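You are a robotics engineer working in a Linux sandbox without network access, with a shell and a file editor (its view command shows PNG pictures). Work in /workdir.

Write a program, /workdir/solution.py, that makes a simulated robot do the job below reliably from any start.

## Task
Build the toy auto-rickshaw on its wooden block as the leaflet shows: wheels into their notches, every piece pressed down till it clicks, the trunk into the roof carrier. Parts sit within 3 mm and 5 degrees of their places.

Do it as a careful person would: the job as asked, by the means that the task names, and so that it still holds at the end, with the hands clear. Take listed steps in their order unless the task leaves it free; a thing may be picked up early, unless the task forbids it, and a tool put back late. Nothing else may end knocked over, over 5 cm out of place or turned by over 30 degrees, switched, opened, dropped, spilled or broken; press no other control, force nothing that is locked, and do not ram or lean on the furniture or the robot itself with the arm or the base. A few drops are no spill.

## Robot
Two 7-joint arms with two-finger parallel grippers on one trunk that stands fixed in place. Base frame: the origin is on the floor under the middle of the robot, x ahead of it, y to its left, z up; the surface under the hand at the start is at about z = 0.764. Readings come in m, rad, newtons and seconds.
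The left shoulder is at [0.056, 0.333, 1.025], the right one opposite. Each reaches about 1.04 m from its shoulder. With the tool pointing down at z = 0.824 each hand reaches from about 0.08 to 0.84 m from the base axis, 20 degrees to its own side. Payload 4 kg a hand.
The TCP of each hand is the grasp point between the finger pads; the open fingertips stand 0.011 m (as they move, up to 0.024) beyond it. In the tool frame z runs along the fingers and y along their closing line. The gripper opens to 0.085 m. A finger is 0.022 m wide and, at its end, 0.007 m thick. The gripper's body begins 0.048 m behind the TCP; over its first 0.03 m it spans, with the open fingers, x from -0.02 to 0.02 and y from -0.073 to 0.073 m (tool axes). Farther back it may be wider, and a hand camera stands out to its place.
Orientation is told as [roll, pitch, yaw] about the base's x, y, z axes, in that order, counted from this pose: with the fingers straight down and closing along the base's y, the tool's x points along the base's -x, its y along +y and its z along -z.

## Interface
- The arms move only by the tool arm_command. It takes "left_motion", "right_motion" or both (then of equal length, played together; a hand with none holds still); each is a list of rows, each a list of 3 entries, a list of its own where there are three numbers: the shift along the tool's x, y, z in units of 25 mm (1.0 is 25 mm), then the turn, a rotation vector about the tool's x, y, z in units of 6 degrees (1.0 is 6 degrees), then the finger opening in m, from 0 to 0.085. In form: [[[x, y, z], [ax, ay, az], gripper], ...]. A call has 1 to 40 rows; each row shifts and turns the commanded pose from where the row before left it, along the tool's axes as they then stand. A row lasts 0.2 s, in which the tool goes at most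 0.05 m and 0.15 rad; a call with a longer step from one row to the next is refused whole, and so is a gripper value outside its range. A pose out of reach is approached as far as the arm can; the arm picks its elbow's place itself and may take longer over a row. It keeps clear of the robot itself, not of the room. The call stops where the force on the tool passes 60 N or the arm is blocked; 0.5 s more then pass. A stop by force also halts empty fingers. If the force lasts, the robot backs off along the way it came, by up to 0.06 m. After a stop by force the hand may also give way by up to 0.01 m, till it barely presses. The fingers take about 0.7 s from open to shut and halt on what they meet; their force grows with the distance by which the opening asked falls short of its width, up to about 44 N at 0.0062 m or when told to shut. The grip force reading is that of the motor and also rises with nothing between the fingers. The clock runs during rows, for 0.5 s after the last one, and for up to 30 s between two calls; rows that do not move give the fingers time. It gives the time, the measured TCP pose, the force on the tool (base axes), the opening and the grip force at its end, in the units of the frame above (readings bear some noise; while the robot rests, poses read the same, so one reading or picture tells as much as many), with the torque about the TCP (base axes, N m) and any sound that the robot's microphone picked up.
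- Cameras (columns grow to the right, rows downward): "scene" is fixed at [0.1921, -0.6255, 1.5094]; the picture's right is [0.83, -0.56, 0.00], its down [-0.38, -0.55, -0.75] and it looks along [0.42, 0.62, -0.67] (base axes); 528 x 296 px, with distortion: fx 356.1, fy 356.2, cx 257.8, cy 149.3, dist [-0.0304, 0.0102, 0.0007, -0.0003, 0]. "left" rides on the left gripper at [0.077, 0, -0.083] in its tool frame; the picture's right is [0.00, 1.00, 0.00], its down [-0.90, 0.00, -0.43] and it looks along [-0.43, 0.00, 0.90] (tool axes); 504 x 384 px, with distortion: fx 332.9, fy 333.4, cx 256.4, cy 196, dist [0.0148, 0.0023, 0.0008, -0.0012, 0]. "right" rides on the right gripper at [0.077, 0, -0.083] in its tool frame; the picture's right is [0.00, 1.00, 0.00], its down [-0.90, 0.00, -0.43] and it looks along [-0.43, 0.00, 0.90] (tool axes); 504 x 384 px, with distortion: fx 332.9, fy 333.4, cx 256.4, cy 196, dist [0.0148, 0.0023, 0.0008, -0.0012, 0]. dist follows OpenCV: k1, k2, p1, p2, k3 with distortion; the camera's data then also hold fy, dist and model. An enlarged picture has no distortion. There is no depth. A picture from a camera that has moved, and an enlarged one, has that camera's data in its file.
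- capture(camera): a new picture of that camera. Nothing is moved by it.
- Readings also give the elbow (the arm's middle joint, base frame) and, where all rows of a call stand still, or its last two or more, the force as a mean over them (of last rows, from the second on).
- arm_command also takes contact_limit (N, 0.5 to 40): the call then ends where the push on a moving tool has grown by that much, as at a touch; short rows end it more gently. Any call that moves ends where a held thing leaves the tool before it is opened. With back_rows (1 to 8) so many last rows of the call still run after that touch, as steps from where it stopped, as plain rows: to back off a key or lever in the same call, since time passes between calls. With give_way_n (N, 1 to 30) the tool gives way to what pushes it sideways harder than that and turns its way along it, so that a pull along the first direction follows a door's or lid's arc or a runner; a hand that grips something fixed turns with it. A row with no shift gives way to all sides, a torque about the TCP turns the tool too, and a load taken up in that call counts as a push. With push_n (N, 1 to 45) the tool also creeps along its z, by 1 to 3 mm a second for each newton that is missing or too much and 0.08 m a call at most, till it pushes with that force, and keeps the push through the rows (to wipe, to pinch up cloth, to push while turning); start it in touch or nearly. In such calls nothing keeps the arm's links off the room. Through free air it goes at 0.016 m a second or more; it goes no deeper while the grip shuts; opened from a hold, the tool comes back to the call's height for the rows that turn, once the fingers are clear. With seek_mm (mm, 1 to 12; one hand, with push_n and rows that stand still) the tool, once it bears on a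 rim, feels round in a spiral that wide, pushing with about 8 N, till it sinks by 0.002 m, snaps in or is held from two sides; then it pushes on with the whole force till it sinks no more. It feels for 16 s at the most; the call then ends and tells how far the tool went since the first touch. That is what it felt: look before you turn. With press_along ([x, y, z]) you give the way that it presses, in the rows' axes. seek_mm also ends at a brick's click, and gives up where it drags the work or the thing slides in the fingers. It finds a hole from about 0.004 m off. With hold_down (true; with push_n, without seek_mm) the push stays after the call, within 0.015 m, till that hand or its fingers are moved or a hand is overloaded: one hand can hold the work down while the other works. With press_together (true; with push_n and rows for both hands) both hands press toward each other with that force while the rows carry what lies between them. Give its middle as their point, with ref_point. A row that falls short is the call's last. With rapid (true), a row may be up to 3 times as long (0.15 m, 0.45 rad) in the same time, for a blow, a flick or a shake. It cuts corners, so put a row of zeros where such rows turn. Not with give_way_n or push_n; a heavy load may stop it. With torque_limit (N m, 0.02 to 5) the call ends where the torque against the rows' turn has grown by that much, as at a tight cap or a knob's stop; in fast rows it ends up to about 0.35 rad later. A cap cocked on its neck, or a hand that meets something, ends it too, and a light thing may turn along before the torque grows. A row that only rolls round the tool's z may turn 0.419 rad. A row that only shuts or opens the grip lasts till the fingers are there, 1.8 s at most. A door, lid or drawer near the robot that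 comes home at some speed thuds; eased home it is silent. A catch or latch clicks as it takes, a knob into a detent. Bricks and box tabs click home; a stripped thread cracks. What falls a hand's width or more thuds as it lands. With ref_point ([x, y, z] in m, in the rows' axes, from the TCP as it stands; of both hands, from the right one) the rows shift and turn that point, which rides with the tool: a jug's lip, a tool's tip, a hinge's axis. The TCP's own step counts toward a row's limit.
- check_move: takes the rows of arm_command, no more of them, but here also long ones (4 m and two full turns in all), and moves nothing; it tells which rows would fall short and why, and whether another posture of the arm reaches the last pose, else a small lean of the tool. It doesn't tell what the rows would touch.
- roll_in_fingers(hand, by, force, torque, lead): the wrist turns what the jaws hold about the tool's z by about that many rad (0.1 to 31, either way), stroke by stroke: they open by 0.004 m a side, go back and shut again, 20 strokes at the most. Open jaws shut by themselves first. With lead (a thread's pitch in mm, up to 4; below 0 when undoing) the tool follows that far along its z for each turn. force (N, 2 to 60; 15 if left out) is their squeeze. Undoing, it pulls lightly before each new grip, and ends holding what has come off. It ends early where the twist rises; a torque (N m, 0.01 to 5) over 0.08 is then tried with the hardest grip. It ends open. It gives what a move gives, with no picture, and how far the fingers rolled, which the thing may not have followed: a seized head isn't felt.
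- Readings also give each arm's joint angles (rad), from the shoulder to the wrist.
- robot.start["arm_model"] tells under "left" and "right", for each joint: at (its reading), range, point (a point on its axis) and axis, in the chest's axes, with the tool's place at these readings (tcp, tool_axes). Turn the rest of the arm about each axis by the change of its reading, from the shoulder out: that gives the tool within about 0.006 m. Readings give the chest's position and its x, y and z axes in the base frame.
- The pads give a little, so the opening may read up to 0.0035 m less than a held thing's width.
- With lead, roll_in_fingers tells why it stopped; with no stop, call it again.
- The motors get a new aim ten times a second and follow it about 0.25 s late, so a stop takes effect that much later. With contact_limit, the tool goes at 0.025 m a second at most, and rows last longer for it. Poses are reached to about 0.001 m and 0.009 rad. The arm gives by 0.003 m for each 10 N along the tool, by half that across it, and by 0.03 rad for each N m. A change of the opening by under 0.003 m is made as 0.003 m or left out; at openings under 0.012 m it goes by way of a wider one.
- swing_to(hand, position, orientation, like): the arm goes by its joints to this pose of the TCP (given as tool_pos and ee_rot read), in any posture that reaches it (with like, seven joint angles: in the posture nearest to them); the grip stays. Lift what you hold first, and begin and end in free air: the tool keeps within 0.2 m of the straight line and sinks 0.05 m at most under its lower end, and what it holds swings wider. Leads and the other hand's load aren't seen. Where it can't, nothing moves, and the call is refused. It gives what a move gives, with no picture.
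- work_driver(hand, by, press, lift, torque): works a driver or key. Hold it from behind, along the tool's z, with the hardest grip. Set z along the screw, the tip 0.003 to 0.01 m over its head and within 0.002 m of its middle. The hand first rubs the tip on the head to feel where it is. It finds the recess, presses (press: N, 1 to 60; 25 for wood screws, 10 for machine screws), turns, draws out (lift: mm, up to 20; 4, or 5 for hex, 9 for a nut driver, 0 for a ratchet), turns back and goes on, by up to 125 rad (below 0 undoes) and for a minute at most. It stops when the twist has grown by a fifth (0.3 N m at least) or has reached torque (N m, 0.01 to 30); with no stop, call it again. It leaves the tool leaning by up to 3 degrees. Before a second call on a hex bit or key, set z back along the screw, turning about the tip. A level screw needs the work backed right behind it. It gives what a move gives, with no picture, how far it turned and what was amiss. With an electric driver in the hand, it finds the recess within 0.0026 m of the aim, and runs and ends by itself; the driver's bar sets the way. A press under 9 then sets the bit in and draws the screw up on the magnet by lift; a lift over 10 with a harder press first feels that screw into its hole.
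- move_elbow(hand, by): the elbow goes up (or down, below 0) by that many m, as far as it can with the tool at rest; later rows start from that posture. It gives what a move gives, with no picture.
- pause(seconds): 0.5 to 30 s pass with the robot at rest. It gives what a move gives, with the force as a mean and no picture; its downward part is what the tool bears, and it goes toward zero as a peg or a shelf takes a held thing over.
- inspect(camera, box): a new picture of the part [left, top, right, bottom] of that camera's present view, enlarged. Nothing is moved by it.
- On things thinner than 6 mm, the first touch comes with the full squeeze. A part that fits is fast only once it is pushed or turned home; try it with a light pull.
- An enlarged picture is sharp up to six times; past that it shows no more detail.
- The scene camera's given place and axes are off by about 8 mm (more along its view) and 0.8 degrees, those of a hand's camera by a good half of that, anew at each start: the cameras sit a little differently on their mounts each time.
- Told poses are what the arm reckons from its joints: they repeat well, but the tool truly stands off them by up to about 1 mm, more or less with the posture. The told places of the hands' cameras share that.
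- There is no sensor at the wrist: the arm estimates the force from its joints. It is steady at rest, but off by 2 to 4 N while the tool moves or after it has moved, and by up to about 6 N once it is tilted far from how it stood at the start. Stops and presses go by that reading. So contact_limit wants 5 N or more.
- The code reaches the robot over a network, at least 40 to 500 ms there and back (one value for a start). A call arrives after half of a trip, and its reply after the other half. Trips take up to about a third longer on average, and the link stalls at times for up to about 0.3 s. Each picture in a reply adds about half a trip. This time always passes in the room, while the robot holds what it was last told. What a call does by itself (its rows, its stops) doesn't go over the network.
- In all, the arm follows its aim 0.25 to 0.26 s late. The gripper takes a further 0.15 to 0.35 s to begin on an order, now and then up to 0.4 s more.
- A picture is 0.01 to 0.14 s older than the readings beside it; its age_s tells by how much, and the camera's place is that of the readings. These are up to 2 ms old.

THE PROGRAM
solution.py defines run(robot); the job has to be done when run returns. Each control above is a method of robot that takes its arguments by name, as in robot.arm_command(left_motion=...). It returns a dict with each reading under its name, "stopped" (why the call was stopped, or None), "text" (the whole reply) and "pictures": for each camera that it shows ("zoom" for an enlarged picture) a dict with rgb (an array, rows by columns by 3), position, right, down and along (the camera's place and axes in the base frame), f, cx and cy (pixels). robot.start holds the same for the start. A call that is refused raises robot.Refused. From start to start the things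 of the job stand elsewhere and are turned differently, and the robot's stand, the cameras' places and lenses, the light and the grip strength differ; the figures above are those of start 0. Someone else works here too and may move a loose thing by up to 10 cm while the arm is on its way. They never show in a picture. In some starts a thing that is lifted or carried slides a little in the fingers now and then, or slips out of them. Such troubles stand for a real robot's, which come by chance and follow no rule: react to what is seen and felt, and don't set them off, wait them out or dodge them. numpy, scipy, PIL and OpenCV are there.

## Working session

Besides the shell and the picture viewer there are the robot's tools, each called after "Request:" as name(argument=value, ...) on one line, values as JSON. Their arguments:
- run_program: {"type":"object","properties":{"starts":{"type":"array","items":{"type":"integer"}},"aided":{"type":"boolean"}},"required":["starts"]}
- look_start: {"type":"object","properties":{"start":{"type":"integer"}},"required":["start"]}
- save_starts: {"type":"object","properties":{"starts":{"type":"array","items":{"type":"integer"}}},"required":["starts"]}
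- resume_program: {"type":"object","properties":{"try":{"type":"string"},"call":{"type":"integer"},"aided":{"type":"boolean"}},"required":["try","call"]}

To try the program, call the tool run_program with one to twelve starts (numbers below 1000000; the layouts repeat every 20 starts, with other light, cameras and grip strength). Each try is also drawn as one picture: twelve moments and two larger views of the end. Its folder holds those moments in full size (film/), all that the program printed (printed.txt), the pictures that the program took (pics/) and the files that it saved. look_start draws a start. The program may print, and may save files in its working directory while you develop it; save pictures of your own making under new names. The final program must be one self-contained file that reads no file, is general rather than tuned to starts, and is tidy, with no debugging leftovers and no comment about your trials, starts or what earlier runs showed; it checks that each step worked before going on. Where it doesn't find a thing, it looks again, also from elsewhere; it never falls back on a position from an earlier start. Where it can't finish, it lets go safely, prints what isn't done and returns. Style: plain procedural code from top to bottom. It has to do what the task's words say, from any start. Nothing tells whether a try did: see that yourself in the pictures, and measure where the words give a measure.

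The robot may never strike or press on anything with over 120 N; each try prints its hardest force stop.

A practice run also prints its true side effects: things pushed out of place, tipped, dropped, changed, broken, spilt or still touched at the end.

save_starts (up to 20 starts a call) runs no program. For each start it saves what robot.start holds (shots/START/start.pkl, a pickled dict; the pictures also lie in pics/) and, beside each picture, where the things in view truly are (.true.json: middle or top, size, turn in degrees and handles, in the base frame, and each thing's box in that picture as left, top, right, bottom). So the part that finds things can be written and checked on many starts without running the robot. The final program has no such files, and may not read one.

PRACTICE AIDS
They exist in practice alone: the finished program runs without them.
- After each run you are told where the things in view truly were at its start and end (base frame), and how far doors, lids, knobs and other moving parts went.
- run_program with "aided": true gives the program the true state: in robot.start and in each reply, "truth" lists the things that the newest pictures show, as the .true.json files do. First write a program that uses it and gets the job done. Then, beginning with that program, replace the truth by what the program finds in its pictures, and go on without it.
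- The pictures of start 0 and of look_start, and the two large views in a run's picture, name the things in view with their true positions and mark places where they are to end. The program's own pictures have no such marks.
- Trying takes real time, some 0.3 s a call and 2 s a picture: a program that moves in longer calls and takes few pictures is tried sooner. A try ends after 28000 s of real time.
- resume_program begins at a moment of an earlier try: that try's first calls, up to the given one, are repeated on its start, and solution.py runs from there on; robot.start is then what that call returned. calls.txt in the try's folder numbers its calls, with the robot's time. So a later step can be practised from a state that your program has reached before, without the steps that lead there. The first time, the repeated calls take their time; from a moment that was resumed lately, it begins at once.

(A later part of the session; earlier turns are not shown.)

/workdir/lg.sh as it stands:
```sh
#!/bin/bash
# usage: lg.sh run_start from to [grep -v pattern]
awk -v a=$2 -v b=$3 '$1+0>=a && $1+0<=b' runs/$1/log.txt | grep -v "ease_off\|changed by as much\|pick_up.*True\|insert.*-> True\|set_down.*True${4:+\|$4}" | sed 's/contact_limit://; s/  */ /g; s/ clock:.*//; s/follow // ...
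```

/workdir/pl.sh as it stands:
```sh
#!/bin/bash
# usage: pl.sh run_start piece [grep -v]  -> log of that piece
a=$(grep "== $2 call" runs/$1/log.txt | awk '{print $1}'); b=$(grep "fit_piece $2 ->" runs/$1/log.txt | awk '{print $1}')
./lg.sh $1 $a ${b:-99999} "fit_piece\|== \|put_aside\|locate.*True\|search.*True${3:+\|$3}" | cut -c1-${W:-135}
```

```bash
cd /workdir && cat src/b_models.py
```

```text
# ---------------------------------------------------------------- the kit
# Vehicle axes: x forward, z up, origin in the mouth of the frame's main socket. A piece's origin is its peg's root.

def pair(make):
    return [make(-1), make(1)]


def frame_model():
    solids = [box((-50, 55), 72, (-16, 0), "grey"), box((-125.3, -117.3), 54, (-16, 0), "grey"),
              box((55, 77), 40, (-16, 0), "grey")]
    for back, notch, front, inner, outer in ((-125.3, -85.3, -50, 27, 36), (77, 105.2, 118.2, 9, 18)):
        for y in ((inner, outer), (-inner, -outer)):
            solids.append(box((back, front), y, (-16, -8), "grey"))
            solids += [prism([(end, -8), (end, 0), (notch + s * 5.2, 0), (notch + s * 3.8, -2), (notch + s * 3.8, -8)],
                             y, "grey") for end, s in ((back, -1), (front, 1))]
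    return solids, mouth((0, 0, 0), 40.8, 24.8) + mouth((66, 0, 0), 10.8, 22.8)


def tyre(y):
    return [turned(1, [(y - 7.5, 22), (y - 4.5, 24.9), (y + 4.5, 24.9), (y + 7.5, 22)], "black", sides=28),
            turned(1, [(y - 7.8, 15), (y + 7.8, 15)], "yellow", sides=20)]


def axle_model():
    return tyre(-45.5) + tyre(45.5) + [turned(1, [(-45, 3.5), (45, 3.5)], "chrome", sides=12)], []


def wheel_model():
    return tyre(0) + [turned(1, [(-17, 3.5), (17, 3.5)], "chrome", sides=12)], []


def floor_model():
    sockets = [(-115, 0, 10.6, 40.6), (-76, 0, 24.6, 30.6), (7, 0, 16.6, 22.6), (30, 0, 8.6, 8.6),
               (46.5, 0, 9.6, 40.6), (-8, 48, 60.6, 4.6), (-8, -48, 60.6, 4.6)]
    return ([box((-55, 55), 110, (0, 9), "green"), box((-125, -55), 74, (0, 9), "green"),
             box((-17, -9), 55.6, (6, 43.2), "green", 1.9), peg(40, 24, "green")],
            [rim for x, y, length, width in sockets for rim in mouth((x, y, 9), length, width)])


def mudguard_model():
    cheek = [(10, 0), (45.5, 0), (59.7, 19.7), (59.7, 21), (48.1, 25), (10, 25)]
    return ([box((-8.9, 48.1), 35.7, (25, 35), "green"), box((-8.9, 10), 35.7, (0, 25), "green"), peg(10, 22, "green"),
             prism([(48.1, 35), (61.1, 30.5), (68.5, 19.6), (66.3, 17.8), (48.1, 25)], 35.7, "green"),
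             *pair(lambda s: prism(cheek, (s * 17.85, s * 13.85), "green"))], mouth((31.9, 0, 35), 10.6, 10.6))


def headlamp_model():
    return [turned(0, [(-11.1, 5.9), (-4.1, 10.8), (8.2, 10.8)], "chrome", (0, 0, 13.9)),
            turned(0, [(8.2, 10), (10.6, 7.6), (12, 2)], "yellow", (0, 0, 13.9)),
            box(14, 14, (0, 6), "grey", 0.6), peg(10, 10, "chrome")], []


def driver_seat_model():
    return [box(24, 33.8, (0, 24), "tan", 4), peg(16, 22, "tan")], []


def passenger_seat_model():
    return [box((-22.8, 18.8), 67.4, (0, 21.7), "red", 3.6), box((-22.8, -12.2), 67.4, (17, 55.7), "red", 3.6),
            peg(24, 30, "red")], []


def handlebar_model():
    return [box(10.2, 10.8, (0, 51), "black", 0.6), turned(1, [(-17, 4.1), (17, 4.1)], "black", (0, 0, 53), 16),
            peg(8, 8, "black"), *pair(lambda s: turned(1, [(s * 17, 5.1), (s * 33, 5.1)], "red", (0, 0, 53), 16))], []


def shell_model():
    return ([box(20, 109.8, (51, 89.2), "black"), box(20, 109.8, (17, 51), "green"), box(20, 73, (0, 17), "green"),
             peg(10, 40, "green"), box((-10.6, -9), 60.5, (60, 80), "white"), box((-10.6, -9), 106, (42, 47), "yellow"),
             *pair(lambda s: box((-11, -9), (s * 36, s * 50), (24, 32), "red")),
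             *pair(lambda s: box((10, 56.4), (s * 50.4, s * 54.7), (17, 51), "green")),
             *pair(lambda s: prism([(10, 51), (42.4, 51), (27, 88.8), (10, 88.8)], (s * 50.4, s * 54.7), "black"))],
            mouth((0, 0, 89.2), 10.6, 36.8))


def cowl_model():
    return ([box(17, 83.9, (40, 49), "green"), box(17, 83.9, (0, 42.5), "green", 2.2), peg(9, 40, "green"),
             box((7, 8.9), 80, (32.5, 38), "yellow"),
             *pair(lambda s: box((7, 9), (s * 28, s * 38), (18.3, 26.3), "yellow"))], mouth((0, 0, 49), 4.6, 48.6))


def windscreen_model():
    return [box(6, 82, (0, 5.8), "black"), box(6, 82, (35, 39.8), "black"), peg(4, 48, "black"),
            *pair(lambda s: box(6, (s * 35, s * 41), (5.8, 35), "black"))], []


def door_model():
    return [box(85.7, 5, (0, 80.8), "green"), peg(60, 4, "green"), box(85, 5.8, (20.5, 25.5), "yellow")], []


def canopy_model():
    visor = [(153.6, 11.8), (168.2, 9.1), (176.9, 0.6), (175.5, -2.1), (153.6, 4.8)]
    return [box((-12, 154.6), 114, (0, 11.8), "black", 0.4), prism(visor, 109.6, "black"), peg(10, 36, "black"),
            box((107.6, 117.2), 43.7, (8, 32.7), "yellow", 2.6)], mouth((50, 0, 11.8), 24.6, 20.6)


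def carrier_model():
    return [box(68, 54, (0, 3.8), "white"), peg(24, 20, "white"),
            *pair(lambda s: box((s * 28, s * 34), 54, (3.8, 13.3), "white")),
            *pair(lambda s: box(56, (s * 20, s * 27), (3.8, 13.3), "white"))], []


def trunk_model():
    return [box(54, 37.6, (0.3, 25.7), "blue", 1.6),
            *pair(lambda s: box((s * 13.7, s * 16.3), 38.4, (0, 26), "yellow", 1))], []


BOARD_TOP, TRAY_TOP, TABLE_TOP = -33, -25, -41


def board_model():
    fittings = [((-410, -155), (-109.5, 196.5), TRAY_TOP), ((160, 400), (-109.5, 196.5), TRAY_TOP),
                ((105, 160), (97, 153), TRAY_TOP), ((-88, -81.5), (88, 201), -28), ((-49, -42.5), (88, 201), -28),
                ((2.5, 9.5), (124.5, 168), -28), ((41, 48), (124.5, 168), -28), ((7.5, 43), (127.5, 136.5), -20.7),
                ((7.5, 43), (154, 165), -20.7), ((-57.7, 62.2), 87.5, -17), ((-125.4, -114.5), 69, -17),
                ((-135.6, -125.5), 59, -11), *pair(lambda s: ((-50, 62.2), (s * 36.3, s * 43.8), -11)),
                *pair(lambda s: ((56, 62.2), (s * 21, s * 36.3), -11))]
    return [box((-424, 415), (-119, 210), (TABLE_TOP, BOARD_TOP), "wood"),
            *[box(x, y, (BOARD_TOP, top), "walnut") for x, y, top in fittings]], []


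def leaflet_model():
    """The sheet as if it lay flat, its lower edge along x."""
    cells = [mouth((x, y, 0), 101.6, 88.4) for x in (-152.4, -50.8, 50.8, 152.4) for y in (51.2, 139.6, 228)]
    return [box(423, (-1, 299), (-4, 0), "paper")], [rim for cell in cells for rim in cell]


HALF_TURN = [np.eye(4), rigid(about(EZ, 180))]
ROLLING = [rigid(about(EZ, flip) @ about(EY, spin)) for flip in (0, 180) for spin in range(0, 360, 15)]


def piece(model, place, pocket, pinches, twins=(np.eye(4),), clicks=True):
    """place and pocket: where the origin goes and where the board keeps it. twins: turns that leave it the same.

    A pinch is (closing axis, x range, y range, z range): a box whose two faces across that axis the pads may hold."""
    return dict(model=model, place=offset(*place), pocket=offset(*pocket), pinches=pinches, twins=twins, clicks=clicks)


DOOR_PINCHES = [(1, 85, 5, (0, 81)), (2, (32, 43), 5, (0, 81)), (2, (-43, -32), 5, (0, 81))]
KIT = {
    "rear axle": piece(axle_model, (-85.3, 0, -4.8), (-65.3, 145, -8),
                       [(0, 7, 60, 2), (1, 34, (38, 53), 34), (0, 50, (41, 50), 2)], ROLLING, False),
    "front wheel": piece(wheel_model, (105.2, 0, -4.8), (25, 145, -8),
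                         [(1, 20, 15.4, (6, 21)), (0, 50, 9, 2)], ROLLING, False),
    "floor": piece(floor_model, (0, 0, 0.2), (-240, -50, TRAY_TOP),
                   [(0, (-17, -9), 52, (9, 41)), (1, (-16, -10), 55.6, (9, 41)), (1, (-125, -55), 74, (0, 9)),
                    (1, 40, 24, (-6, 0)), (2, 110, 110, (0, 9))]),
    "mudguard": piece(mudguard_model, (66, 0, 0.2), (-195.1, 145, TRAY_TOP),
                      [(1, (-9, 47.5), 35.7, (0, 35)), (2, (10, 44), 35.7, (0, 35)), (2, 8, 20, (-7.3, 35))]),
    "headlamp": piece(headlamp_model, (97.9, 0, 35.4), (-185, 65, TRAY_TOP),
                      [(1, (-4, 8), 21.6, (13, 15)), (0, (-11.1, 12), 6, (11, 17)), (1, 13, 14, (0, 4)),
                       (2, 8, 6, (-7.3, 24.7))]),
    "driver seat": piece(driver_seat_model, (7, 0, 10), (-295, 65, TRAY_TOP),
                         [(0, 24, 26, (4, 20)), (1, 16, 33.8, (4, 20)), (2, 14, 20, (-7.3, 24))], HALF_TURN),
    "passenger seat": piece(passenger_seat_model, (-76, 0, 9.4), (-375, 65, TRAY_TOP),
                            [(0, (-22.8, -12.2), 60, (23, 52)), (1, (-19, 15), 67.4, (4, 18)),
                             (1, (-19, -16), 67.4, (18, 52)), (0, (-22.8, 18.8), 60, (4, 18)),
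                             *pair(lambda s: (2, (-10, 15), (s * 16, s * 30), (0, 21.7)))]),
    "handlebar": piece(handlebar_model, (30, 0, 9.4), (-240, 65, TRAY_TOP),
                       [(0, 10.2, 10, (0, 54)), (1, 9, 10.8, (0, 47)), (1, 7, 66, (50, 56))], HALF_TURN),
    "rear shell": piece(shell_model, (-115, 0, 9.2), (341, 125, TRAY_TOP),
                        [(0, (-10.3, 10), 100, (17, 89)), (0, 20, 73, (0, 17)), (1, 20, 73, (0, 17)),
                         *pair(lambda s: (1, (12, 56), (s * 50.4, s * 54.7), (17, 51))),
                         *pair(lambda s: (2, (12, 26), (s * 50.4, s * 54.7), (17, 88.8)))]),
    "cowl": piece(cowl_model, (46.5, 0, 9.2), (280, 125, TRAY_TOP),
                  [(0, (-8.5, 8.7), 82, (2, 49)), (2, 8, 38, (-7.3, 49)),
                   *pair(lambda s: (2, 14, (s * 22, s * 41), (0, 49)))]),
    "windscreen": piece(windscreen_model, (46.5, 0, 58.4), (230, 125, TRAY_TOP),
                        [(0, 6, 82, (35, 39.8)), (2, 3, 46, (-7.3, 39.8)),
                         *pair(lambda s: (0, 6, (s * 35, s * 41), (0, 39.8))),
                         *pair(lambda s: (2, 6, (s * 30, s * 41), (0, 39.8)))], HALF_TURN),
    "right door": piece(door_model, (-8, -48, 9.3), (-355, 130, TRAY_TOP), DOOR_PINCHES, HALF_TURN),
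    "left door": piece(door_model, (-8, 48, 9.3), (-355, 170, TRAY_TOP), DOOR_PINCHES, HALF_TURN),
    "canopy": piece(canopy_model, (-115, 0, 99.3), (195, -50, TRAY_TOP),
                    [(0, (107.6, 117.2), 38, (12, 30)), (1, (109.6, 115.2), 43.7, (12, 30)), (0, 10, 36, (-6, 0)),
                     (2, (-11, 153), 114, (0, 11.8))]),
    "roof carrier": piece(carrier_model, (-65, 0, 111.2), (130, 125, TRAY_TOP),
                          [(1, 68, 54, (0, 13.3)), (0, 68, 54, (0, 13.3))], HALF_TURN),
    "trunk": piece(trunk_model, (-65, 0, 115), (375, 45, TRAY_TOP),
                   [(1, 50, 37.8, (2, 24)), (0, 54, 34, (2, 24)), (2, 50, 34, (0, 26))], HALF_TURN, False),
}


@functools.cache
def shape_of(model, pitch=2.0):
    return build_shape(*model(), pitch=pitch)


@functools.cache
def vehicle_shape(names):
    """The frame with the named pieces on it, as one shape."""
    solids, rims = frame_model()
    for name in names:
        shift, (bodies, openings) = KIT[name]["place"][:3, 3], KIT[name]["model"]()
        solids += [moved(body, shift) for body in bodies]
        rims += [[a + shift, b + shift, *normals] for a, b, *normals in openings]
    return build_shape(solids, rims)


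# ---------------------------------------------------------------- the gripper (tool axes)

PAD_WIDTH, PAD_LENGTH, WIDEST = 22, 37.5, 85


def fingertip(opening):
    """How far the fingertips stand beyond the TCP; they swing forward as they shut (mm)."""
    return np.sqrt(57.5 ** 2 - (opening / 2 - 5.7) ** 2) - 33


def open_pads_model():
    tip = fingertip(WIDEST)
    outline = [(s * (7.4 + 3.6 * np.cos(a)), tip - 3.6 + 3.6 * np.sin(a)) for s in (-1, 1) for a in np.radians([0, 30, 60, 90])]
    outline += pair(lambda s: (s * PAD_WIDTH / 2, tip - PAD_LENGTH))
    return [*pair(lambda s: prism(outline, (s * 42.7, s * 44.5), "black")),
            *pair(lambda s: prism(outline, (s * 44.5, s * 49.7), "grey"))], []


@functools.cache
def finger_shape(opening):
    y, tip = opening / 2, fingertip(opening)

    def link(outline, width, s):
        return solid([(x, s * out, z) for out, z in outline for x in span(width)], "black")

    solids = []
    for s in (-1, 1):
        solids += [box(PAD_WIDTH, (s * y, s * (y + 7)), (tip - PAD_LENGTH, tip), "black"),
                   box(15, (s * (y + 7), s * (y + 13.5)), (tip - PAD_LENGTH, tip - 6), "black"),
                   link([(y, tip - 37.5), (y + 14, tip - 35), (y + 31, tip - 38), (y + 33, tip - 56), (y - 3, tip - 56)],
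                        28, s),
                   link([(y - 3, tip - 54), (y + 33, tip - 54), (67, -62), (69, -93), (6, -93), (6, -70)], 39, s)]
    return build_shape(solids, pitch=3.0)


def wrist_model():
    palm = [(x, s * y, z) for x in (-17, 17) for s in (-1, 1) for y, z in ((20, -45), (42, -76), (42, -95))]
    return [solid(palm, "black"), turned(2, [(-78, 22), (-95, 39), (-150, 39)], "black", sides=8),
            turned(2, [(-150, 48), (-350, 48)], "black", sides=8), box((-54, -30), 54, (-122, -82), "black"),
            prism([(30, -125), (30, -100), (58, -84), (80, -74), (98, -104), (76, -118)], 34, "black")], []


def hand_shapes(opening):
    return finger_shape(round(opening)), shape_of(wrist_model, 8.0)
```

```bash
cd /workdir && cat src/d_arm.py; ./pl.sh 022_start136 "rear shell" | cut -c1-220
```

```text
# ---------------------------------------------------------------- the arms

HANDS = ("left", "right")
SIDE, OTHER = {"left": 1, "right": -1}, {"left": "right", "right": "left"}
JOINT_SIGNS = {"left": np.array([-1, 1, 1, 1, 1, 1, 1]), "right": np.array([1, 1, -1, 1, -1, 1, -1])}
JOINT_LIMITS = np.array([3.054, 2.199, 3.054, 2.53, 3.054, 2.042, 3.054])
UPPER_ARM, FOREARM, WRIST_TO_TCP = 0.4208, 0.3143, 0.3095
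POINTING_DOWN = np.diag([-1.0, 1.0, -1.0])


def shoulder(hand):
    return np.array([0.06, 0.33 * SIDE[hand], 1.025])


def hinge(axis, angle):
    """Rotation matrices about the y (1) or z (2) axis."""
    R = np.zeros(np.shape(angle) + (3, 3))
    i, j = (axis + 1) % 3, (axis + 2) % 3
    R[..., axis, axis] = 1
    R[..., i, i] = R[..., j, j] = np.cos(angle)
    R[..., j, i] = np.sin(angle)
    R[..., i, j] = -R[..., j, i]
    return R


def tool_at(hand, joints):
    a = joints * JOINT_SIGNS[hand]
    upper = hinge(2, a[0]) @ hinge(1, a[1])
    fore = upper @ hinge(2, a[2]) @ hinge(1, a[3])
    R = fore @ hinge(2, a[4]) @ hinge(1, a[5]) @ hinge(2, a[6] + np.pi)
    return rigid(R, shoulder(hand) + UPPER_ARM * upper[:, 2] + FOREARM * fore[:, 2] + WRIST_TO_TCP * R[:, 2])


def postures(hand, tools):
    """For each tool pose the easiest elbow-up joint angles and their strain, which is infinite out of reach."""
    tools = np.reshape(tools, (-1, 4, 4))
    wrist = tools[:, :3, 3] - WRIST_TO_TCP * tools[:, :3, 2] - shoulder(hand)
    distance = np.linalg.norm(wrist, axis=1)
    slack = UPPER_ARM + FOREARM - distance
    axis = unit(wrist)
    along = np.minimum((UPPER_ARM ** 2 - FOREARM ** 2 + distance ** 2) / (2 * distance), UPPER_ARM - 1e-4)
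    up = unit(EZ - axis * axis[:, 2:])
    swivel = np.radians(np.arange(-45, 46, 15))
    out = np.cos(swivel)[:, None] * up[:, None] + np.sin(swivel)[:, None] * np.cross(axis, up)[:, None]
    elbow = (along[:, None] * axis)[:, None] + np.sqrt(UPPER_ARM ** 2 - along ** 2)[:, None, None] * out

    def angles_of(v):
        return np.arctan2(v[..., 1], v[..., 0]), np.arctan2(np.hypot(v[..., 0], v[..., 1]), v[..., 2])

    a1, a2 = angles_of(elbow)
    R = hinge(2, a1) @ hinge(1, a2)
    a3, a4 = angles_of(np.einsum("nsji,nsj->nsi", R, wrist[:, None] - elbow))
    rest = (R @ hinge(2, a3) @ hinge(1, a4)).swapaxes(2, 3) @ tools[:, None, :3, :3]
    a5, a6 = angles_of(rest[..., 2])
    joints = np.stack([a1, a2, a3, a4, a5, a6, np.arctan2(-rest[..., 2, 1], rest[..., 2, 0])], -1) * JOINT_SIGNS[hand]
    margin = np.minimum((JOINT_LIMITS - np.abs(joints)).min(2), a6)
    strain = np.where(margin > 0.15, 1.5 * swivel ** 2 + 10 * np.maximum(0, 0.5 - margin) ** 2, np.inf)
    strain += np.where(slack > 0.008, (np.maximum(0, 0.04 - slack) / 0.03) ** 2, np.inf)[:, None]
    best = strain.argmin(1)
    return joints[np.arange(len(tools)), best], strain.min(1)


def take_reading(job, reply):
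    for hand in HANDS:
        arm = job[hand]
        R = Rotation.from_euler("xyz", reply[hand + "_ee_rot"]).as_matrix() @ POINTING_DOWN
        arm["reading"] = arm["tool"] = rigid(R, reply[hand + "_tool_pos"])
        arm["joints"] = np.array(reply[hand + "_joint angles"])
        arm["force"] = np.array(reply[hand + "_wrist_force"])
        arm["width"] = np.clip(reply[hand + "_gripper_width"] / MM, 0, WIDEST)
    job["clicked"] |= "heard: snap" in reply.get("text", "")
    return reply


def rows_along(poses, opening, stride):
    """arm_command rows from the first pose through the others, in steps no longer than the stride."""
    rows = []
    for A, B in zip(poses, poses[1:]):
        step = inverse(A) @ B
        shift, turn = step[:3, 3], rotation_vector(step[:3, :3])
        count = max(1, int(np.ceil(max(np.linalg.norm(shift) / stride, np.linalg.norm(turn) / 0.145))))
        for k in range(count):
            rows.append([(rotation(turn * k / count).T @ shift / count / 0.025).tolist(),
                         (np.degrees(turn) / count / 6).tolist(), opening * MM])
    return rows


def move(job, hand, poses, stride=0.045, rest=0, **options):
    """Takes the tool from where it is through the poses; gives None or why it stopped."""
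    arm = job[hand]
    rows = rows_along([arm["tool"], *poses], arm["opening"], stride)
    rows += [[[0, 0, 0], [0, 0, 0], arm["opening"] * MM]] * rest
    for first in range(0, len(rows), 40):
        reply = take_reading(job, job["robot"].arm_command(**{hand + "_motion": rows[first:first + 40]}, **options))
        if reply["stopped"]:
            return reply["stopped"]
    return None


def set_opening(job, hand, opening):
    if job[hand]["opening"] != opening:
        job[hand]["opening"] = opening
        move(job, hand, [], rest=1)


def still_held(arm):
    return max(0.8, arm["held_width"] - 4.5) < arm["width"] < arm["held_width"] + 3


def hand_clearance(tool, opening, things, limit, load=None):
    """The least gap between the things and a hand, with the (shape, pose in the tool) that it carries."""
    gap = min(clearance(shape, tool, things, limit) for shape in hand_shapes(opening))
    return gap if load is None else min(gap, clearance(load[0], tool @ load[1], things, limit))


def joint_path(hand, start, joints, goal):
    """Tool poses, a row apart, on the way that the joints take from a posture to that of the goal."""
    end = postures(hand, goal)[0][0]
    fine = [tool_at(hand, joints + (end - joints) * s) for s in np.linspace(0, 1, 41)]
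    first, last = inverse(fine[0]) @ start, inverse(fine[-1]) @ goal
    steps = [max(np.linalg.norm(B[:3, 3] - A[:3, 3]) / 0.043, np.radians(angle_between(A, B)) / 0.135)
             for A, B in zip(fine, fine[1:])]
    progress = np.r_[0, np.cumsum(steps)]
    path = []
    for s in np.interp(np.linspace(0, progress[-1], int(progress[-1]) + 2)[1:], progress, np.linspace(0, 1, 41)):
        turn = (1 - s) * rotation_vector(first[:3, :3]) + s * rotation_vector(last[:3, :3])
        blend = rigid(rotation(turn), (1 - s) * first[:3, 3] + s * last[:3, 3])
        path.append(tool_at(hand, joints + (end - joints) * s) @ blend)
    return path[:-1] + [goal]


def raised(hand, tool, height):
    """The tool lifted to the height and drawn in toward the shoulder as far as reach demands."""
    inward = unit((shoulder(hand) - tool[:3, 3]) * [1, 1, 0])
    options = [shifted(tool, EZ * max(0, height - tool[2, 3]) + inward * d) for d in np.arange(0, 0.21, 0.02)]
    usable = np.flatnonzero(postures(hand, options)[1] < np.inf)
    return options[usable[0]] if len(usable) else tool


def between(A, B, stride):
    """Poses from A (left out) to B on a straight line."""
    count = max(1, int(np.ceil(np.linalg.norm(B[:3, 3] - A[:3, 3]) / stride)))
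    turn = rotation_vector(B[:3, :3] @ A[:3, :3].T)
    return [rigid(rotation(turn * s) @ A[:3, :3], A[:3, 3] + s * (B[:3, 3] - A[:3, 3]))
            for s in np.arange(1, count + 1) / count]


def find_path(job, hand, goal):
    """The lowest way to the goal that keeps hand and load well clear of everything, or None."""
    arm, things = job[hand], obstacles(job) + hand_things(job, OTHER[hand])
    load = (job["shapes"][arm["holds"]], arm["grip"]) if arm["holds"] else None
    start = arm["tool"]
    unseen = [(things[0][0], shifted(things[0][1], EZ * 0.04))]

    def gap_at(tool, limit, more=()):
        return hand_clearance(tool, max(arm["opening"], arm["width"]), [*things, *more], limit, load)

    least = min(gap_at(start, 0.01), gap_at(goal, 0.01)) - MM
    for height in np.r_[0, job["table"] + np.arange(0.12, 0.45, 0.04)]:
        top, over = raised(hand, start, height), raised(hand, goal, height)
        rise = [top] if np.linalg.norm(top - start) > 1e-9 else []
        sink = [goal] if np.linalg.norm(over - goal) > 1e-9 else []
        joints = arm["joints"] + np.subtract(*postures(hand, [top, start])[0])
        sweep = joint_path(hand, top, joints, over)
        away = [min(distance_between(T, start), distance_between(T, goal)) for T in sweep]
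        if (all(gap_at(T, 0.03, unseen * bool(d > 0.02)) > min(0.025, least + 0.3 * d) for T, d in zip(sweep, away))
                and all(gap_at(T, 0.01) > min(least, 0.006)
                        for T in between(start, top, 0.015) + between(over, goal, 0.015))):
            return rise + sweep + sink
    return None


def travel(job, hand, goal, rest=1):
    """Takes the hand through free air to the goal; tells whether it got there."""
    if not job[OTHER[hand]]["stays"]:
        park(job, OTHER[hand])
    job[hand]["stays"] = False
    for _ in range(3):
        path = find_path(job, hand, goal)
        if path is None:
            return False
        move(job, hand, path, rest=rest)
        if job[hand]["holds"] and not still_held(job[hand]):
            return False
        if distance_between(job[hand]["tool"], goal) < 0.005 and angle_between(job[hand]["tool"], goal) < 2:
            return True
    return False


def lookout(job, hand):
    return np.array([0.34, 0.43 * SIDE[hand], job["table"] + 0.31])


def park(job, hand):
    """Puts the hand up at its own side, out of the other's way, where its camera has the vehicle in view."""
    target = job["poses"]["frame"][:3, 3] + EZ * 0.05 if "frame" in job["poses"] else np.array([0.55, 0, 0.85])
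    sight = target - lookout(job, hand)
    tools, _, strain = viewpoints(job, hand, target, sight, np.linalg.norm(sight))
    path = find_path(job, hand, tools[strain.argmin()]) if len(tools) else None
    job[hand]["stays"] = path is not None and move(job, hand, path, rest=1) is None
 736 PLAN rear shell <341.1 125.3 -25.1|0 -0.1 0> r w20 come32 go32 tilt 0>0 tip(-0 0 65) 2s
 744 track v143 0.67 (-0.9 -1.3 0.1|-0.1 0.3 0.3)
 757 check_grip v146 v147 0.59 (0.5 0.3 -1.2|0.3 -0.4 0.1) | r144 0.52(0.1 -0.2 0) l145 0.76(-0.3 0.4 0.2)
 766 check_grip v150 v151 0.56 (0.4 0 -0.5|0 -0.2 0.2) | r148 0.48(-0.1 0.1 0) l149 0.62(-0.3 0.2 0.4)
 776 lower {10} at [-0.2 0.6 0.9] F [-0.9 -1.2 6.2] w19.9 
 778 push_down {} at [-0.2 0.8 0.8] F [-2.2 -1.6 11.8] w19.9 
 780 push_down {} at [-0.3 0.8 0.7] F [-2.9 -2.1 15.9] w19.9 
 782 push_down {} at [-0.4 0.9 0.6] F [-4.2 -3.2 21.5] w19.9 
 784 push_down {} at [-0.5 1.0 0.6] F [-5.7 -4.0 27.0] w19.9 
 786 push_down {} at [-0.6 0.9 0.6] F [-7.1 -5.1 32.7] w19.9 
 787 push_down {} at [-0.6 1.0 0.6] F [-7.8 -5.6 35.3] w19.9 
 793 check_grip v154 v155 0.56 (-0.2 0 0.5|-0.1 0.1 0.1) | r152 0.46(-0.4 -0.2 0) l153 0.60(-0.3 0.1 0.2)
 801 inspect_piece v158 v159 0.60 (0.9 0.1 1.2|0.1 -0.5 -0.2) | r156 0.69(-0.5 -0.1 0) l157 0.66(-0.2 0 0.5)
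 814 lower {8} at [-115.8 0.6 97.6] F [-1.1 -3.2 5.3] w0.0 
 816 push_down {} at [-116.0 0.7 97.1] F [-1.3 -3.5 9.3] w0.0 
 818 push_down {} at [-115.9 1.0 96.5] F [-2.1 -3.4 14.2] w0.0 
 820 push_down {} at [-115.9 1.4 94.4] F [-2.9 -4.0 17.1] w0.0 
 821 push_down {} at [-116.0 1.6 94.0] F [-4.5 -5.6 21.7] w0.0 
 823 push_down {} at [-116.0 1.7 93.9] F [-6.0 -6.6 27.5] w0.0 
 825 push_down {} at [-116.0 2.0 94.0] F [-5.3 -5.3 32.5] w0.0 
 827 ! heard: snap
 827 push_down {} at [-115.6 1.8 93.0] F [-11.0 -8.3 38.3] w0.0 
 835 press_home rear shell -> right
 835 PLAN cowl <280.2 125.3 -24.9|0 -0.1 0.3> r w17 come29 go29 tilt 15>15 tip(0 -47 24) 4s
```

```bash
cd /workdir && for d in runs/02[02]_start*; do awk -v d=${d#runs/} '/==/{p=$0} / lower \{8\}/{l=$0} /push_down/{q=$0} /press_home/{print d, $3,$4, "|", substr(l,index(l,"at")), "|", substr(q,index(q,"at"))}' $d/log.txt; done | sort -k2,3 | cut -c1-150; grep -n "def mouth" -A12 src/a_geo.py
```

```text
020_start120 canopy -> |  | at [-116.3, 1.1, 112.1] F [-2.3, 1.0, 11.1] w0.0 
020_start121 canopy -> |  | at [-117.3, 1.7, 110.5] F [-2.5, -0.2, 10.0] w0.0 
020_start122 canopy -> |  | at [-116.7, 1.3, 110.4] F [-2.8, 2.1, 13.1] w0.0 
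020_start123 canopy -> |  | at [-117.2, 2.2, 110.5] F [-0.9, -1.3, 9.1] w0.0 
020_start124 canopy -> |  | at [-117.4, 1.2, 110.9] F [-3.0, 2.2, 12.1] w0.0 
020_start125 canopy -> |  | at [-0.5, 0.6, 0.4] F [-2.8, -1.6, 5.7] w12.0 
020_start128 canopy -> |  | at [-116.0, 0.9, 110.4] F [-3.3, 2.9, 11.1] w0.0 
022_start130 canopy -> |  | at [-117.0, 0.9, 111.2] F [-1.2, -3.4, 12.7] w0.0 
022_start132 canopy -> |  | at [-117.2, 2.3, 110.9] F [-3.5, 2.4, 11.7] w0.0 
022_start135 canopy -> |  | at [-117.0, 1.4, 111.2] F [-3.2, 2.2, 9.6] w0.0 
022_start137 canopy -> |  | at [-116.6, 0.6, 110.3] F [-4.9, 0.4, 11.9] w0.0 
022_start138 canopy -> |  | at [-117.6, 0.9, 110.7] F [-3.2, 2.5, 13.1] w0.0 
022_start139 canopy -> |  | at [-116.8, 1.1, 110.5] F [-5.1, -0.2, 12.4] w0.0 
022_start146 canopy -> |  | at [-117.2, 1.0, 111.7] F [-1.1, -2.9, 11.2] w0.0 
020_start120 cowl -> |  | at [48.8, -0.3, 60.1] F [-11.2, 5.0, 31.7] w0.0 
020_start121 cowl -> |  | at [47.4, 1.2, 59.6] F [-3.8, -1.5, 21.3] w0.0 
020_start122 cowl -> |  | at [53.3, 4.9, 58.8] F [-10.1, 5.0, 38.4] w0.0 
020_start123 cowl -> |  | at [47.2, 1.1, 58.4] F [-5.3, -2.6, 19.4] w0.0 
020_start124 cowl -> |  | at [48.0, 1.3, 59.0] F [-12.8, -2.5, 33.7] w0.0 
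020_start125 cowl -> |  | at [52.9, 2.8, 58.8] F [-6.1, 5.7, 30.6] w0.0 
020_start128 cowl -> |  | at [52.3, 2.1, 58.3] F [-5.6, 4.0, 20.7] w0.0 
022_start130 cowl -> |  | at [51.4, 3.6, 58.8] F [-14.9, -8.0, 49.4] w0.0 
022_start132 cowl -> |  | at [53.2, 1.9, 58.7] F [-9.1, 6.0, 29.0] w0.0 
022_start135 cowl -> |  | at [51.6, 2.8, 58.7] F [-14.0, -7.7, 46.8] w0.0 
022_start137 cowl -> |  | at [51.5, 2.9, 58.5] F [-15.8, -5.3, 47.1] w0.0 
022_start138 cowl -> |  | at [52.4, 2.5, 58.4] F [-3.3, 4.9, 21.8] w0.0 
022_start139 cowl -> |  | at [50.3, 2.8, 58.5] F [-11.5, -5.6, 40.9] w0.0 
022_start146 cowl -> |  | at [51.4, 4.0, 59.5] F [-7.5, -5.6, 37.8] w0.0 
020_start122 driver seat |  | at [8.4, 0.1, 33.3] F [-11.9, 5.8, 34.8] w0.0 
022_start132 driver seat |  | at [6.7, 0.2, 34.0] F [-8.3, 7.2, 36.0] w0.0 
022_start145 handlebar -> |  | at [30.0, -0.9, 66.9] F [-2.7, -0.4, 10.3] w0.0 
020_start120 headlamp -> |  | at [97.7, 0.9, 58.5] F [-3.8, -2.5, 11.4] w0.0 
020_start121 headlamp -> |  | at [-73.9, 0.6, 31.4] F [-11.3, 7.5, 32.0] w0.0 
020_start122 headlamp -> |  | at [97.6, 1.4, 60.0] F [-2.2, -2.6, 10.1] w0.0 
020_start123 headlamp -> |  | at [98.2, 0.3, 59.8] F [-2.0, -1.2, 13.4] w0.0 
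020_start124 headlamp -> |  | at [0.1, 0.1, 0.6] F [-5.3, 6.5, 23.4] w67.9 
020_start125 headlamp -> |  | at [98.1, 0.1, 60.2] F [-3.8, -2.2, 14.2] w0.0 
020_start126 headlamp -> |  | at [98.4, 0.5, 60.0] F [-2.5, -1.9, 13.3] w0.0 
020_start128 headlamp -> |  | at [97.7, 1.2, 60.1] F [-4.9, -4.1, 10.8] w0.0 
022_start130 headlamp -> |  | at [98.2, 1.3, 60.8] F [-4.2, -1.9, 13.7] w0.0 
022_start131 headlamp -> |  | at [97.1, 0.8, 60.2] F [-2.0, -2.0, 12.3] w0.0 
022_start132 headlamp -> |  | at [97.5, 1.3, 60.2] F [-4.8, -1.4, 13.0] w0.0 
022_start135 headlamp -> |  | at [97.6, 1.2, 60.5] F [-4.6, -0.5, 15.0] w0.0 
022_start136 headlamp -> |  | at [98.4, 1.4, 60.2] F [-4.8, -1.2, 13.8] w0.0 
022_start137 headlamp -> |  | at [98.1, 0.2, 60.2] F [-0.9, -1.6, 11.8] w0.0 
022_start138 headlamp -> |  | at [-74.2, 0.9, 31.5] F [-12.0, 5.2, 31.2] w0.0 
022_start139 headlamp -> |  | at [98.3, 0.6, 60.4] F [-2.5, 0.0, 10.7] w0.0 
022_start145 headlamp -> |  | at [98.1, 0.6, 60.0] F [-1.3, -2.1, 10.1] w0.0 
022_start146 headlamp -> |  | at [1.1, 0.9, 1.3] F [-3.3, 3.6, 24.2] w10.8 
020_start122 mudguard -> |  | at [66.5, 1.3, 35.1] F [-12.6, -6.1, 39.3] w0.0 
020_start121 passenger seat |  | at [-73.9, 0.6, 31.4] F [-11.3, 7.5, 32.0] w0.0 
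020_start126 passenger seat |  | at [-72.7, 1.7, 31.7] F [-8.1, 6.9, 33.0] w0.0 
022_start136 passenger seat |  | at [-73.4, 2.2, 31.7] F [-5.9, 7.9, 35.1] w0.0 
022_start138 passenger seat |  | at [-74.2, 0.9, 31.5] F [-12.0, 5.2, 31.2] w0.0 
020_start120 rear shell |  | at [-115.0, 1.2, 99.6] F [-6.1, 2.2, 34.9] w0.0 
020_start123 rear shell |  | at [-117.5, 1.6, 98.2] F [-7.5, -6.7, 39.4] w0.0 
020_start125 rear shell |  | at [-116.2, 0.9, 98.6] F [-7.4, 3.9, 33.1] w0.0 
020_start126 rear shell |  | at [-117.5, 1.2, 98.2] F [-5.9, -3.3, 38.4] w0.0 
022_start130 rear shell |  | at [-117.5, 1.5, 98.9] F [-9.4, -9.3, 46.2] w0.0 
022_start131 rear shell |  | at [-116.1, 2.5, 93.0] F [-6.9, -5.7, 35.8] w0.0 
022_start132 rear shell |  | at [-115.8, 1.5, 98.6] F [-8.9, 5.8, 37.9] w0.0 
022_start135 rear shell |  | at [-117.2, 1.4, 98.7] F [-8.4, -6.9, 38.3] w0.0 
022_start136 rear shell |  | at [-115.6, 1.8, 93.0] F [-11.0, -8.3, 38.3] w0.0 
022_start139 rear shell |  | at [-115.9, 2.2, 98.4] F [-11.0, 4.1, 34.5] w0.0 
022_start145 rear shell |  | at [-113.3, -0.5, 98.5] F [-9.6, 3.6, 34.4] w0.0 
022_start146 rear shell |  | at [-118.6, 1.5, 99.3] F [-7.4, -6.3, 41.9] w0.0 
020_start120 {push_n:12} at |  | at [0.9, 0.9, 0.7] F [-5.7, 2.8, 23.1] w10.8 
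020_start121 {push_n:12} at |  | at [-73.9, 0.6, 31.4] F [-11.3, 7.5, 32.0] w0.0 
020_start122 {push_n:12} at |  | at [0.4, 0.4, 0.8] F [-7.5, 3.8, 28.7] w10.8 
020_start123 {push_n:12} at |  | at [0.8, 1.3, 1.1] F [-7.7, 5.5, 31.3] w10.7 
020_start124 {push_n:12} at |  | at [0.1, 0.1, 0.6] F [-5.3, 6.5, 23.4] w67.9 
020_start125 {push_n:12} at |  | at [0.1, -0.4, 0.9] F [-5.3, 3.1, 28.9] w68.0 
020_start126 {push_n:12} at |  | at [-72.7, 1.7, 31.7] F [-8.1, 6.9, 33.0] w0.0 
020_start128 {push_n:12} at |  | at [0.2, 0.7, 1.0] F [-8.6, 5.3, 34.8] w10.8 
022_start130 {push_n:12} at |  | at [0.9, 0.7, 1.0] F [-9.5, 7.8, 32.2] w10.6 
022_start131 {push_n:12} at |  | at [0.8, -0.2, 1.6] F [-5.9, 7.2, 26.5] w10.8 
022_start132 {push_n:12} at |  | at [0.2, 0.3, 1.3] F [-7.2, 3.9, 32.5] w10.9 
022_start135 {push_n:12} at |  | at [-0.0, 0.6, 0.7] F [-6.5, -6.2, 23.1] w68.1 
022_start136 {push_n:12} at |  | at [-73.4, 2.2, 31.7] F [-5.9, 7.9, 35.1] w0.0 
022_start137 {push_n:12} at |  | at [0.2, 0.1, 0.3] F [-7.6, 6.2, 32.8] w10.8 
022_start138 {push_n:12} at |  | at [-74.2, 0.9, 31.5] F [-12.0, 5.2, 31.2] w0.0 
022_start139 {push_n:12} at |  | at [-0.2, -0.0, 0.9] F [-7.1, 4.2, 23.8] w10.7 
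022_start145 {push_n:12} at |  | at [-0.5, 0.3, -0.2] F [-6.6, 1.4, 27.9] w68.4 
022_start146 {push_n:12} at |  | at [1.1, 0.9, 1.3] F [-3.3, 3.6, 24.2] w10.8 
131:def mouth(centre, x, y, axis=2):
132-    """The rim of a rectangular opening in a face whose outward normal is +axis."""
133-    u, v, n = np.roll(np.eye(3), 2 - axis, 1)
134-    c = np.array(centre) * MM
135-    return [[c + (s * a * p - b * q) * MM / 2, c + (s * a * p + b * q) * MM / 2, n, -s * a]
136-            for a, p, b, q in ((u, x, v, y), (v, y, u, x)) for s in (-1, 1)]
137-
138-
139-def depth_outside(shape, points):
140-    """For each point and solid: how far the point lies outside the solid's planes (below 0: inside)."""
141-    planes = shape["planes"]
142-    return np.maximum.reduceat(points @ planes[:, :3].T + planes[:, 3], shape["first"], axis=-1)
143-
```

```bash
cd /workdir && for s in 130 137; do ./pl.sh 022_start$s "cowl" | cut -c1-170 | tail -32; done
```

```text
 644 press_home rear shell -> right
 644 PLAN cowl <298.2 262.6 -32.5|10.3 -89.0 76.8> r w49 come61 go61 tilt 3>0 tip(3 36 24) lean4 STOP <328.1 157.0 -16.5|69.9 -90.0 0> 
 660 track v154 0.77 (-0.3 -0.2 -0.1|0.4 0.8 -0.2)
 670 check_grip v157 v158 0.74 (0 -0.7 -0.6|-0.2 0.7 -0.2) | r155 0.00(0 0 0) l156 0.74(-1.0 2.6 0.7)
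 677 lower {5} at [282.3 157.3 -24.0] F [-1.6 1.1 7.2] w49.0 
 681 PLAN cowl <328.8 157.4 -16.5|69.9 -90.0 0> r w56 come68 go68 tilt 30>60 tip(2 5 21) STOP <-318.4 -14.8 17.0|-90.0 0 -90.1> 3s
 692 track v159 0.79 (-0.3 0.5 1.1|-0.1 0.7 -0.2)
 706 check_grip v162 v163 0.71 (0.1 0 -0.7|-0.2 -0.2 0.8) | r160 0.00(0 0 0) l161 0.75(-0.9 2.6 0.8)
 714 lower {5} at [-365.3 -14.2 8.3] F [1.3 -0.1 5.6] w55.9 
 718 PLAN cowl <-318.6 -14.5 17.0|-90.0 0 -90.1> l w17 come29 go29 tilt 45>45 tip(0 -42 24) 3s
 737 track v164 0.54 (-1.7 0.1 -0.6|0.2 1.0 -0.1)
 752 check_grip v167 v168 0.80 (0.4 0.1 -0.9|-0.7 0.2 -0.2) | l165 0.67(-1.7 0.9 0) r166 0.69(-0.5 -1.1 1.2)
 760 check_grip v171 v172 0.63 (-0.4 0.2 0.6|0.5 -0.1 -0.4) | l169 0.47(0.1 0.2 0) r170 0.55(-0.5 -1.0 0)
 767 lower {10} at [0.1 0.2 1.9] F [-3.0 0.7 4.1] w16.7 
 768 push_down {} at [0.4 0.3 1.7] F [-3.8 1.6 6.6] w16.7 
 769 check_grip v175 v176 0.60 (0 -0.3 0.1|0.1 0 0) | l173 0.40(0.4 0.1 0) r174 0.58(-0.5 -0.7 0)
 776 inspect_piece v179 v180 0.53 (0.3 0.5 1.1|0.3 -0.2 0.2) | l177 0.53(-0.1 0.8 0) r178 0.66(-1.2 -1.7 1.0)
 802 lower {8} at [51.9 3.7 60.4] F [-1.2 -1.3 2.2] w0.0 
 803 push_down {} at [51.6 4.3 60.1] F [-2.5 -2.2 8.1] w0.0 
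 805 push_down {} at [51.5 4.3 59.9] F [-4.6 -3.3 15.1] w0.0 
 807 push_down {} at [51.5 4.4 60.2] F [-6.6 -4.1 21.8] w0.0 
 808 push_down {} at [51.4 4.4 60.1] F [-8.1 -4.9 26.7] w0.0 
 810 push_down {} at [51.4 4.5 60.0] F [-9.2 -4.8 33.1] w0.0 
 811 push_down {} at [51.3 4.4 59.9] F [-11.2 -5.7 39.8] w0.0 
 813 push_down {} at [51.0 4.5 59.8] F [-13.2 -6.6 46.6] w0.0 
 814 ! heard: snap
 814 push_down {} at [51.4 3.6 58.8] F [-14.9 -8.0 49.4] w0.0 
 821 press_home cowl -> right
 821 PLAN windscreen <230.4 125.1 -24.8|0 0 -0.1> r w6 come18 go18 tilt 0>0 tip(0 -0 28) 1s
 670 PLAN cowl <280.5 125.5 -24.7|0 -0.1 0> r w17 come29 go29 tilt 15>15 tip(0 -47 24) 3s
 680 track v134 0.99 (-1.7 0.2 0|-0.1 -0.4 0.4)
 691 check_grip v137 v138 0.89 (-0.2 0.4 -1.0|-0.1 -0.1 0.7) | r135 0.70(-1.6 0.3 0) l136 0.75(0.9 -0.6 1.0)
 699 check_grip v141 v142 0.79 (0.1 -0.1 -0.1|0.1 -0.1 0.1) | r139 0.44(0.1 -0.1 0) l140 0.77(0.9 -0.5 1.0)
 708 lower {10} at [0.2 0.7 2.0] F [-0.4 -3.1 4.7] w16.7 
 710 push_down {} at [0 0.5 1.5] F [-2.7 -3.5 12.2] w16.7 
 713 check_grip v145 v146 0.71 (0 -0.3 0.1|0 0 -0.1) | r143 0.43(-0.4 0 0) l144 0.78(0.4 -0.5 1.2)
 722 inspect_piece v149 v150 0.70 (0.9 -1.2 0.6|-1.7 -0.9 0.1) | r147 0.61(-0.4 0.2 0) l148 0.74(0.8 -0.3 0.9)
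 737 lower {8} at [51.5 2.7 60.4] F [0.2 -0.4 1.1] w0.0 
 739 push_down {} at [51.6 3.4 60.1] F [0.6 -1.4 5.9] w0.0 
 741 push_down {} at [51.7 3.7 59.9] F [-0.3 -1.6 11.7] w0.0 
 743 push_down {} at [51.7 3.7 59.8] F [-2.2 -2.2 16.5] w0.0 
 745 push_down {} at [51.6 3.7 59.7] F [-4.4 -3.0 22.7] w0.0 
 747 push_down {} at [51.6 3.8 59.6] F [-6.7 -3.7 28.9] w0.0 
 748 push_down {} at [51.3 3.8 59.3] F [-8.9 -4.5 35.0] w0.0 
 750 push_down {} at [51.2 3.8 59.2] F [-11.3 -5.2 41.1] w0.0 
 752 ! heard: snap
 752 push_down {} at [51.5 2.9 58.5] F [-15.8 -5.3 47.1] w0.0 
 760 press_home cowl -> right
 760 PLAN windscreen <230.3 125.4 -24.7|0 0 0> r w6 come18 go18 tilt 0>0 tip(0 -0 28) 1s
```

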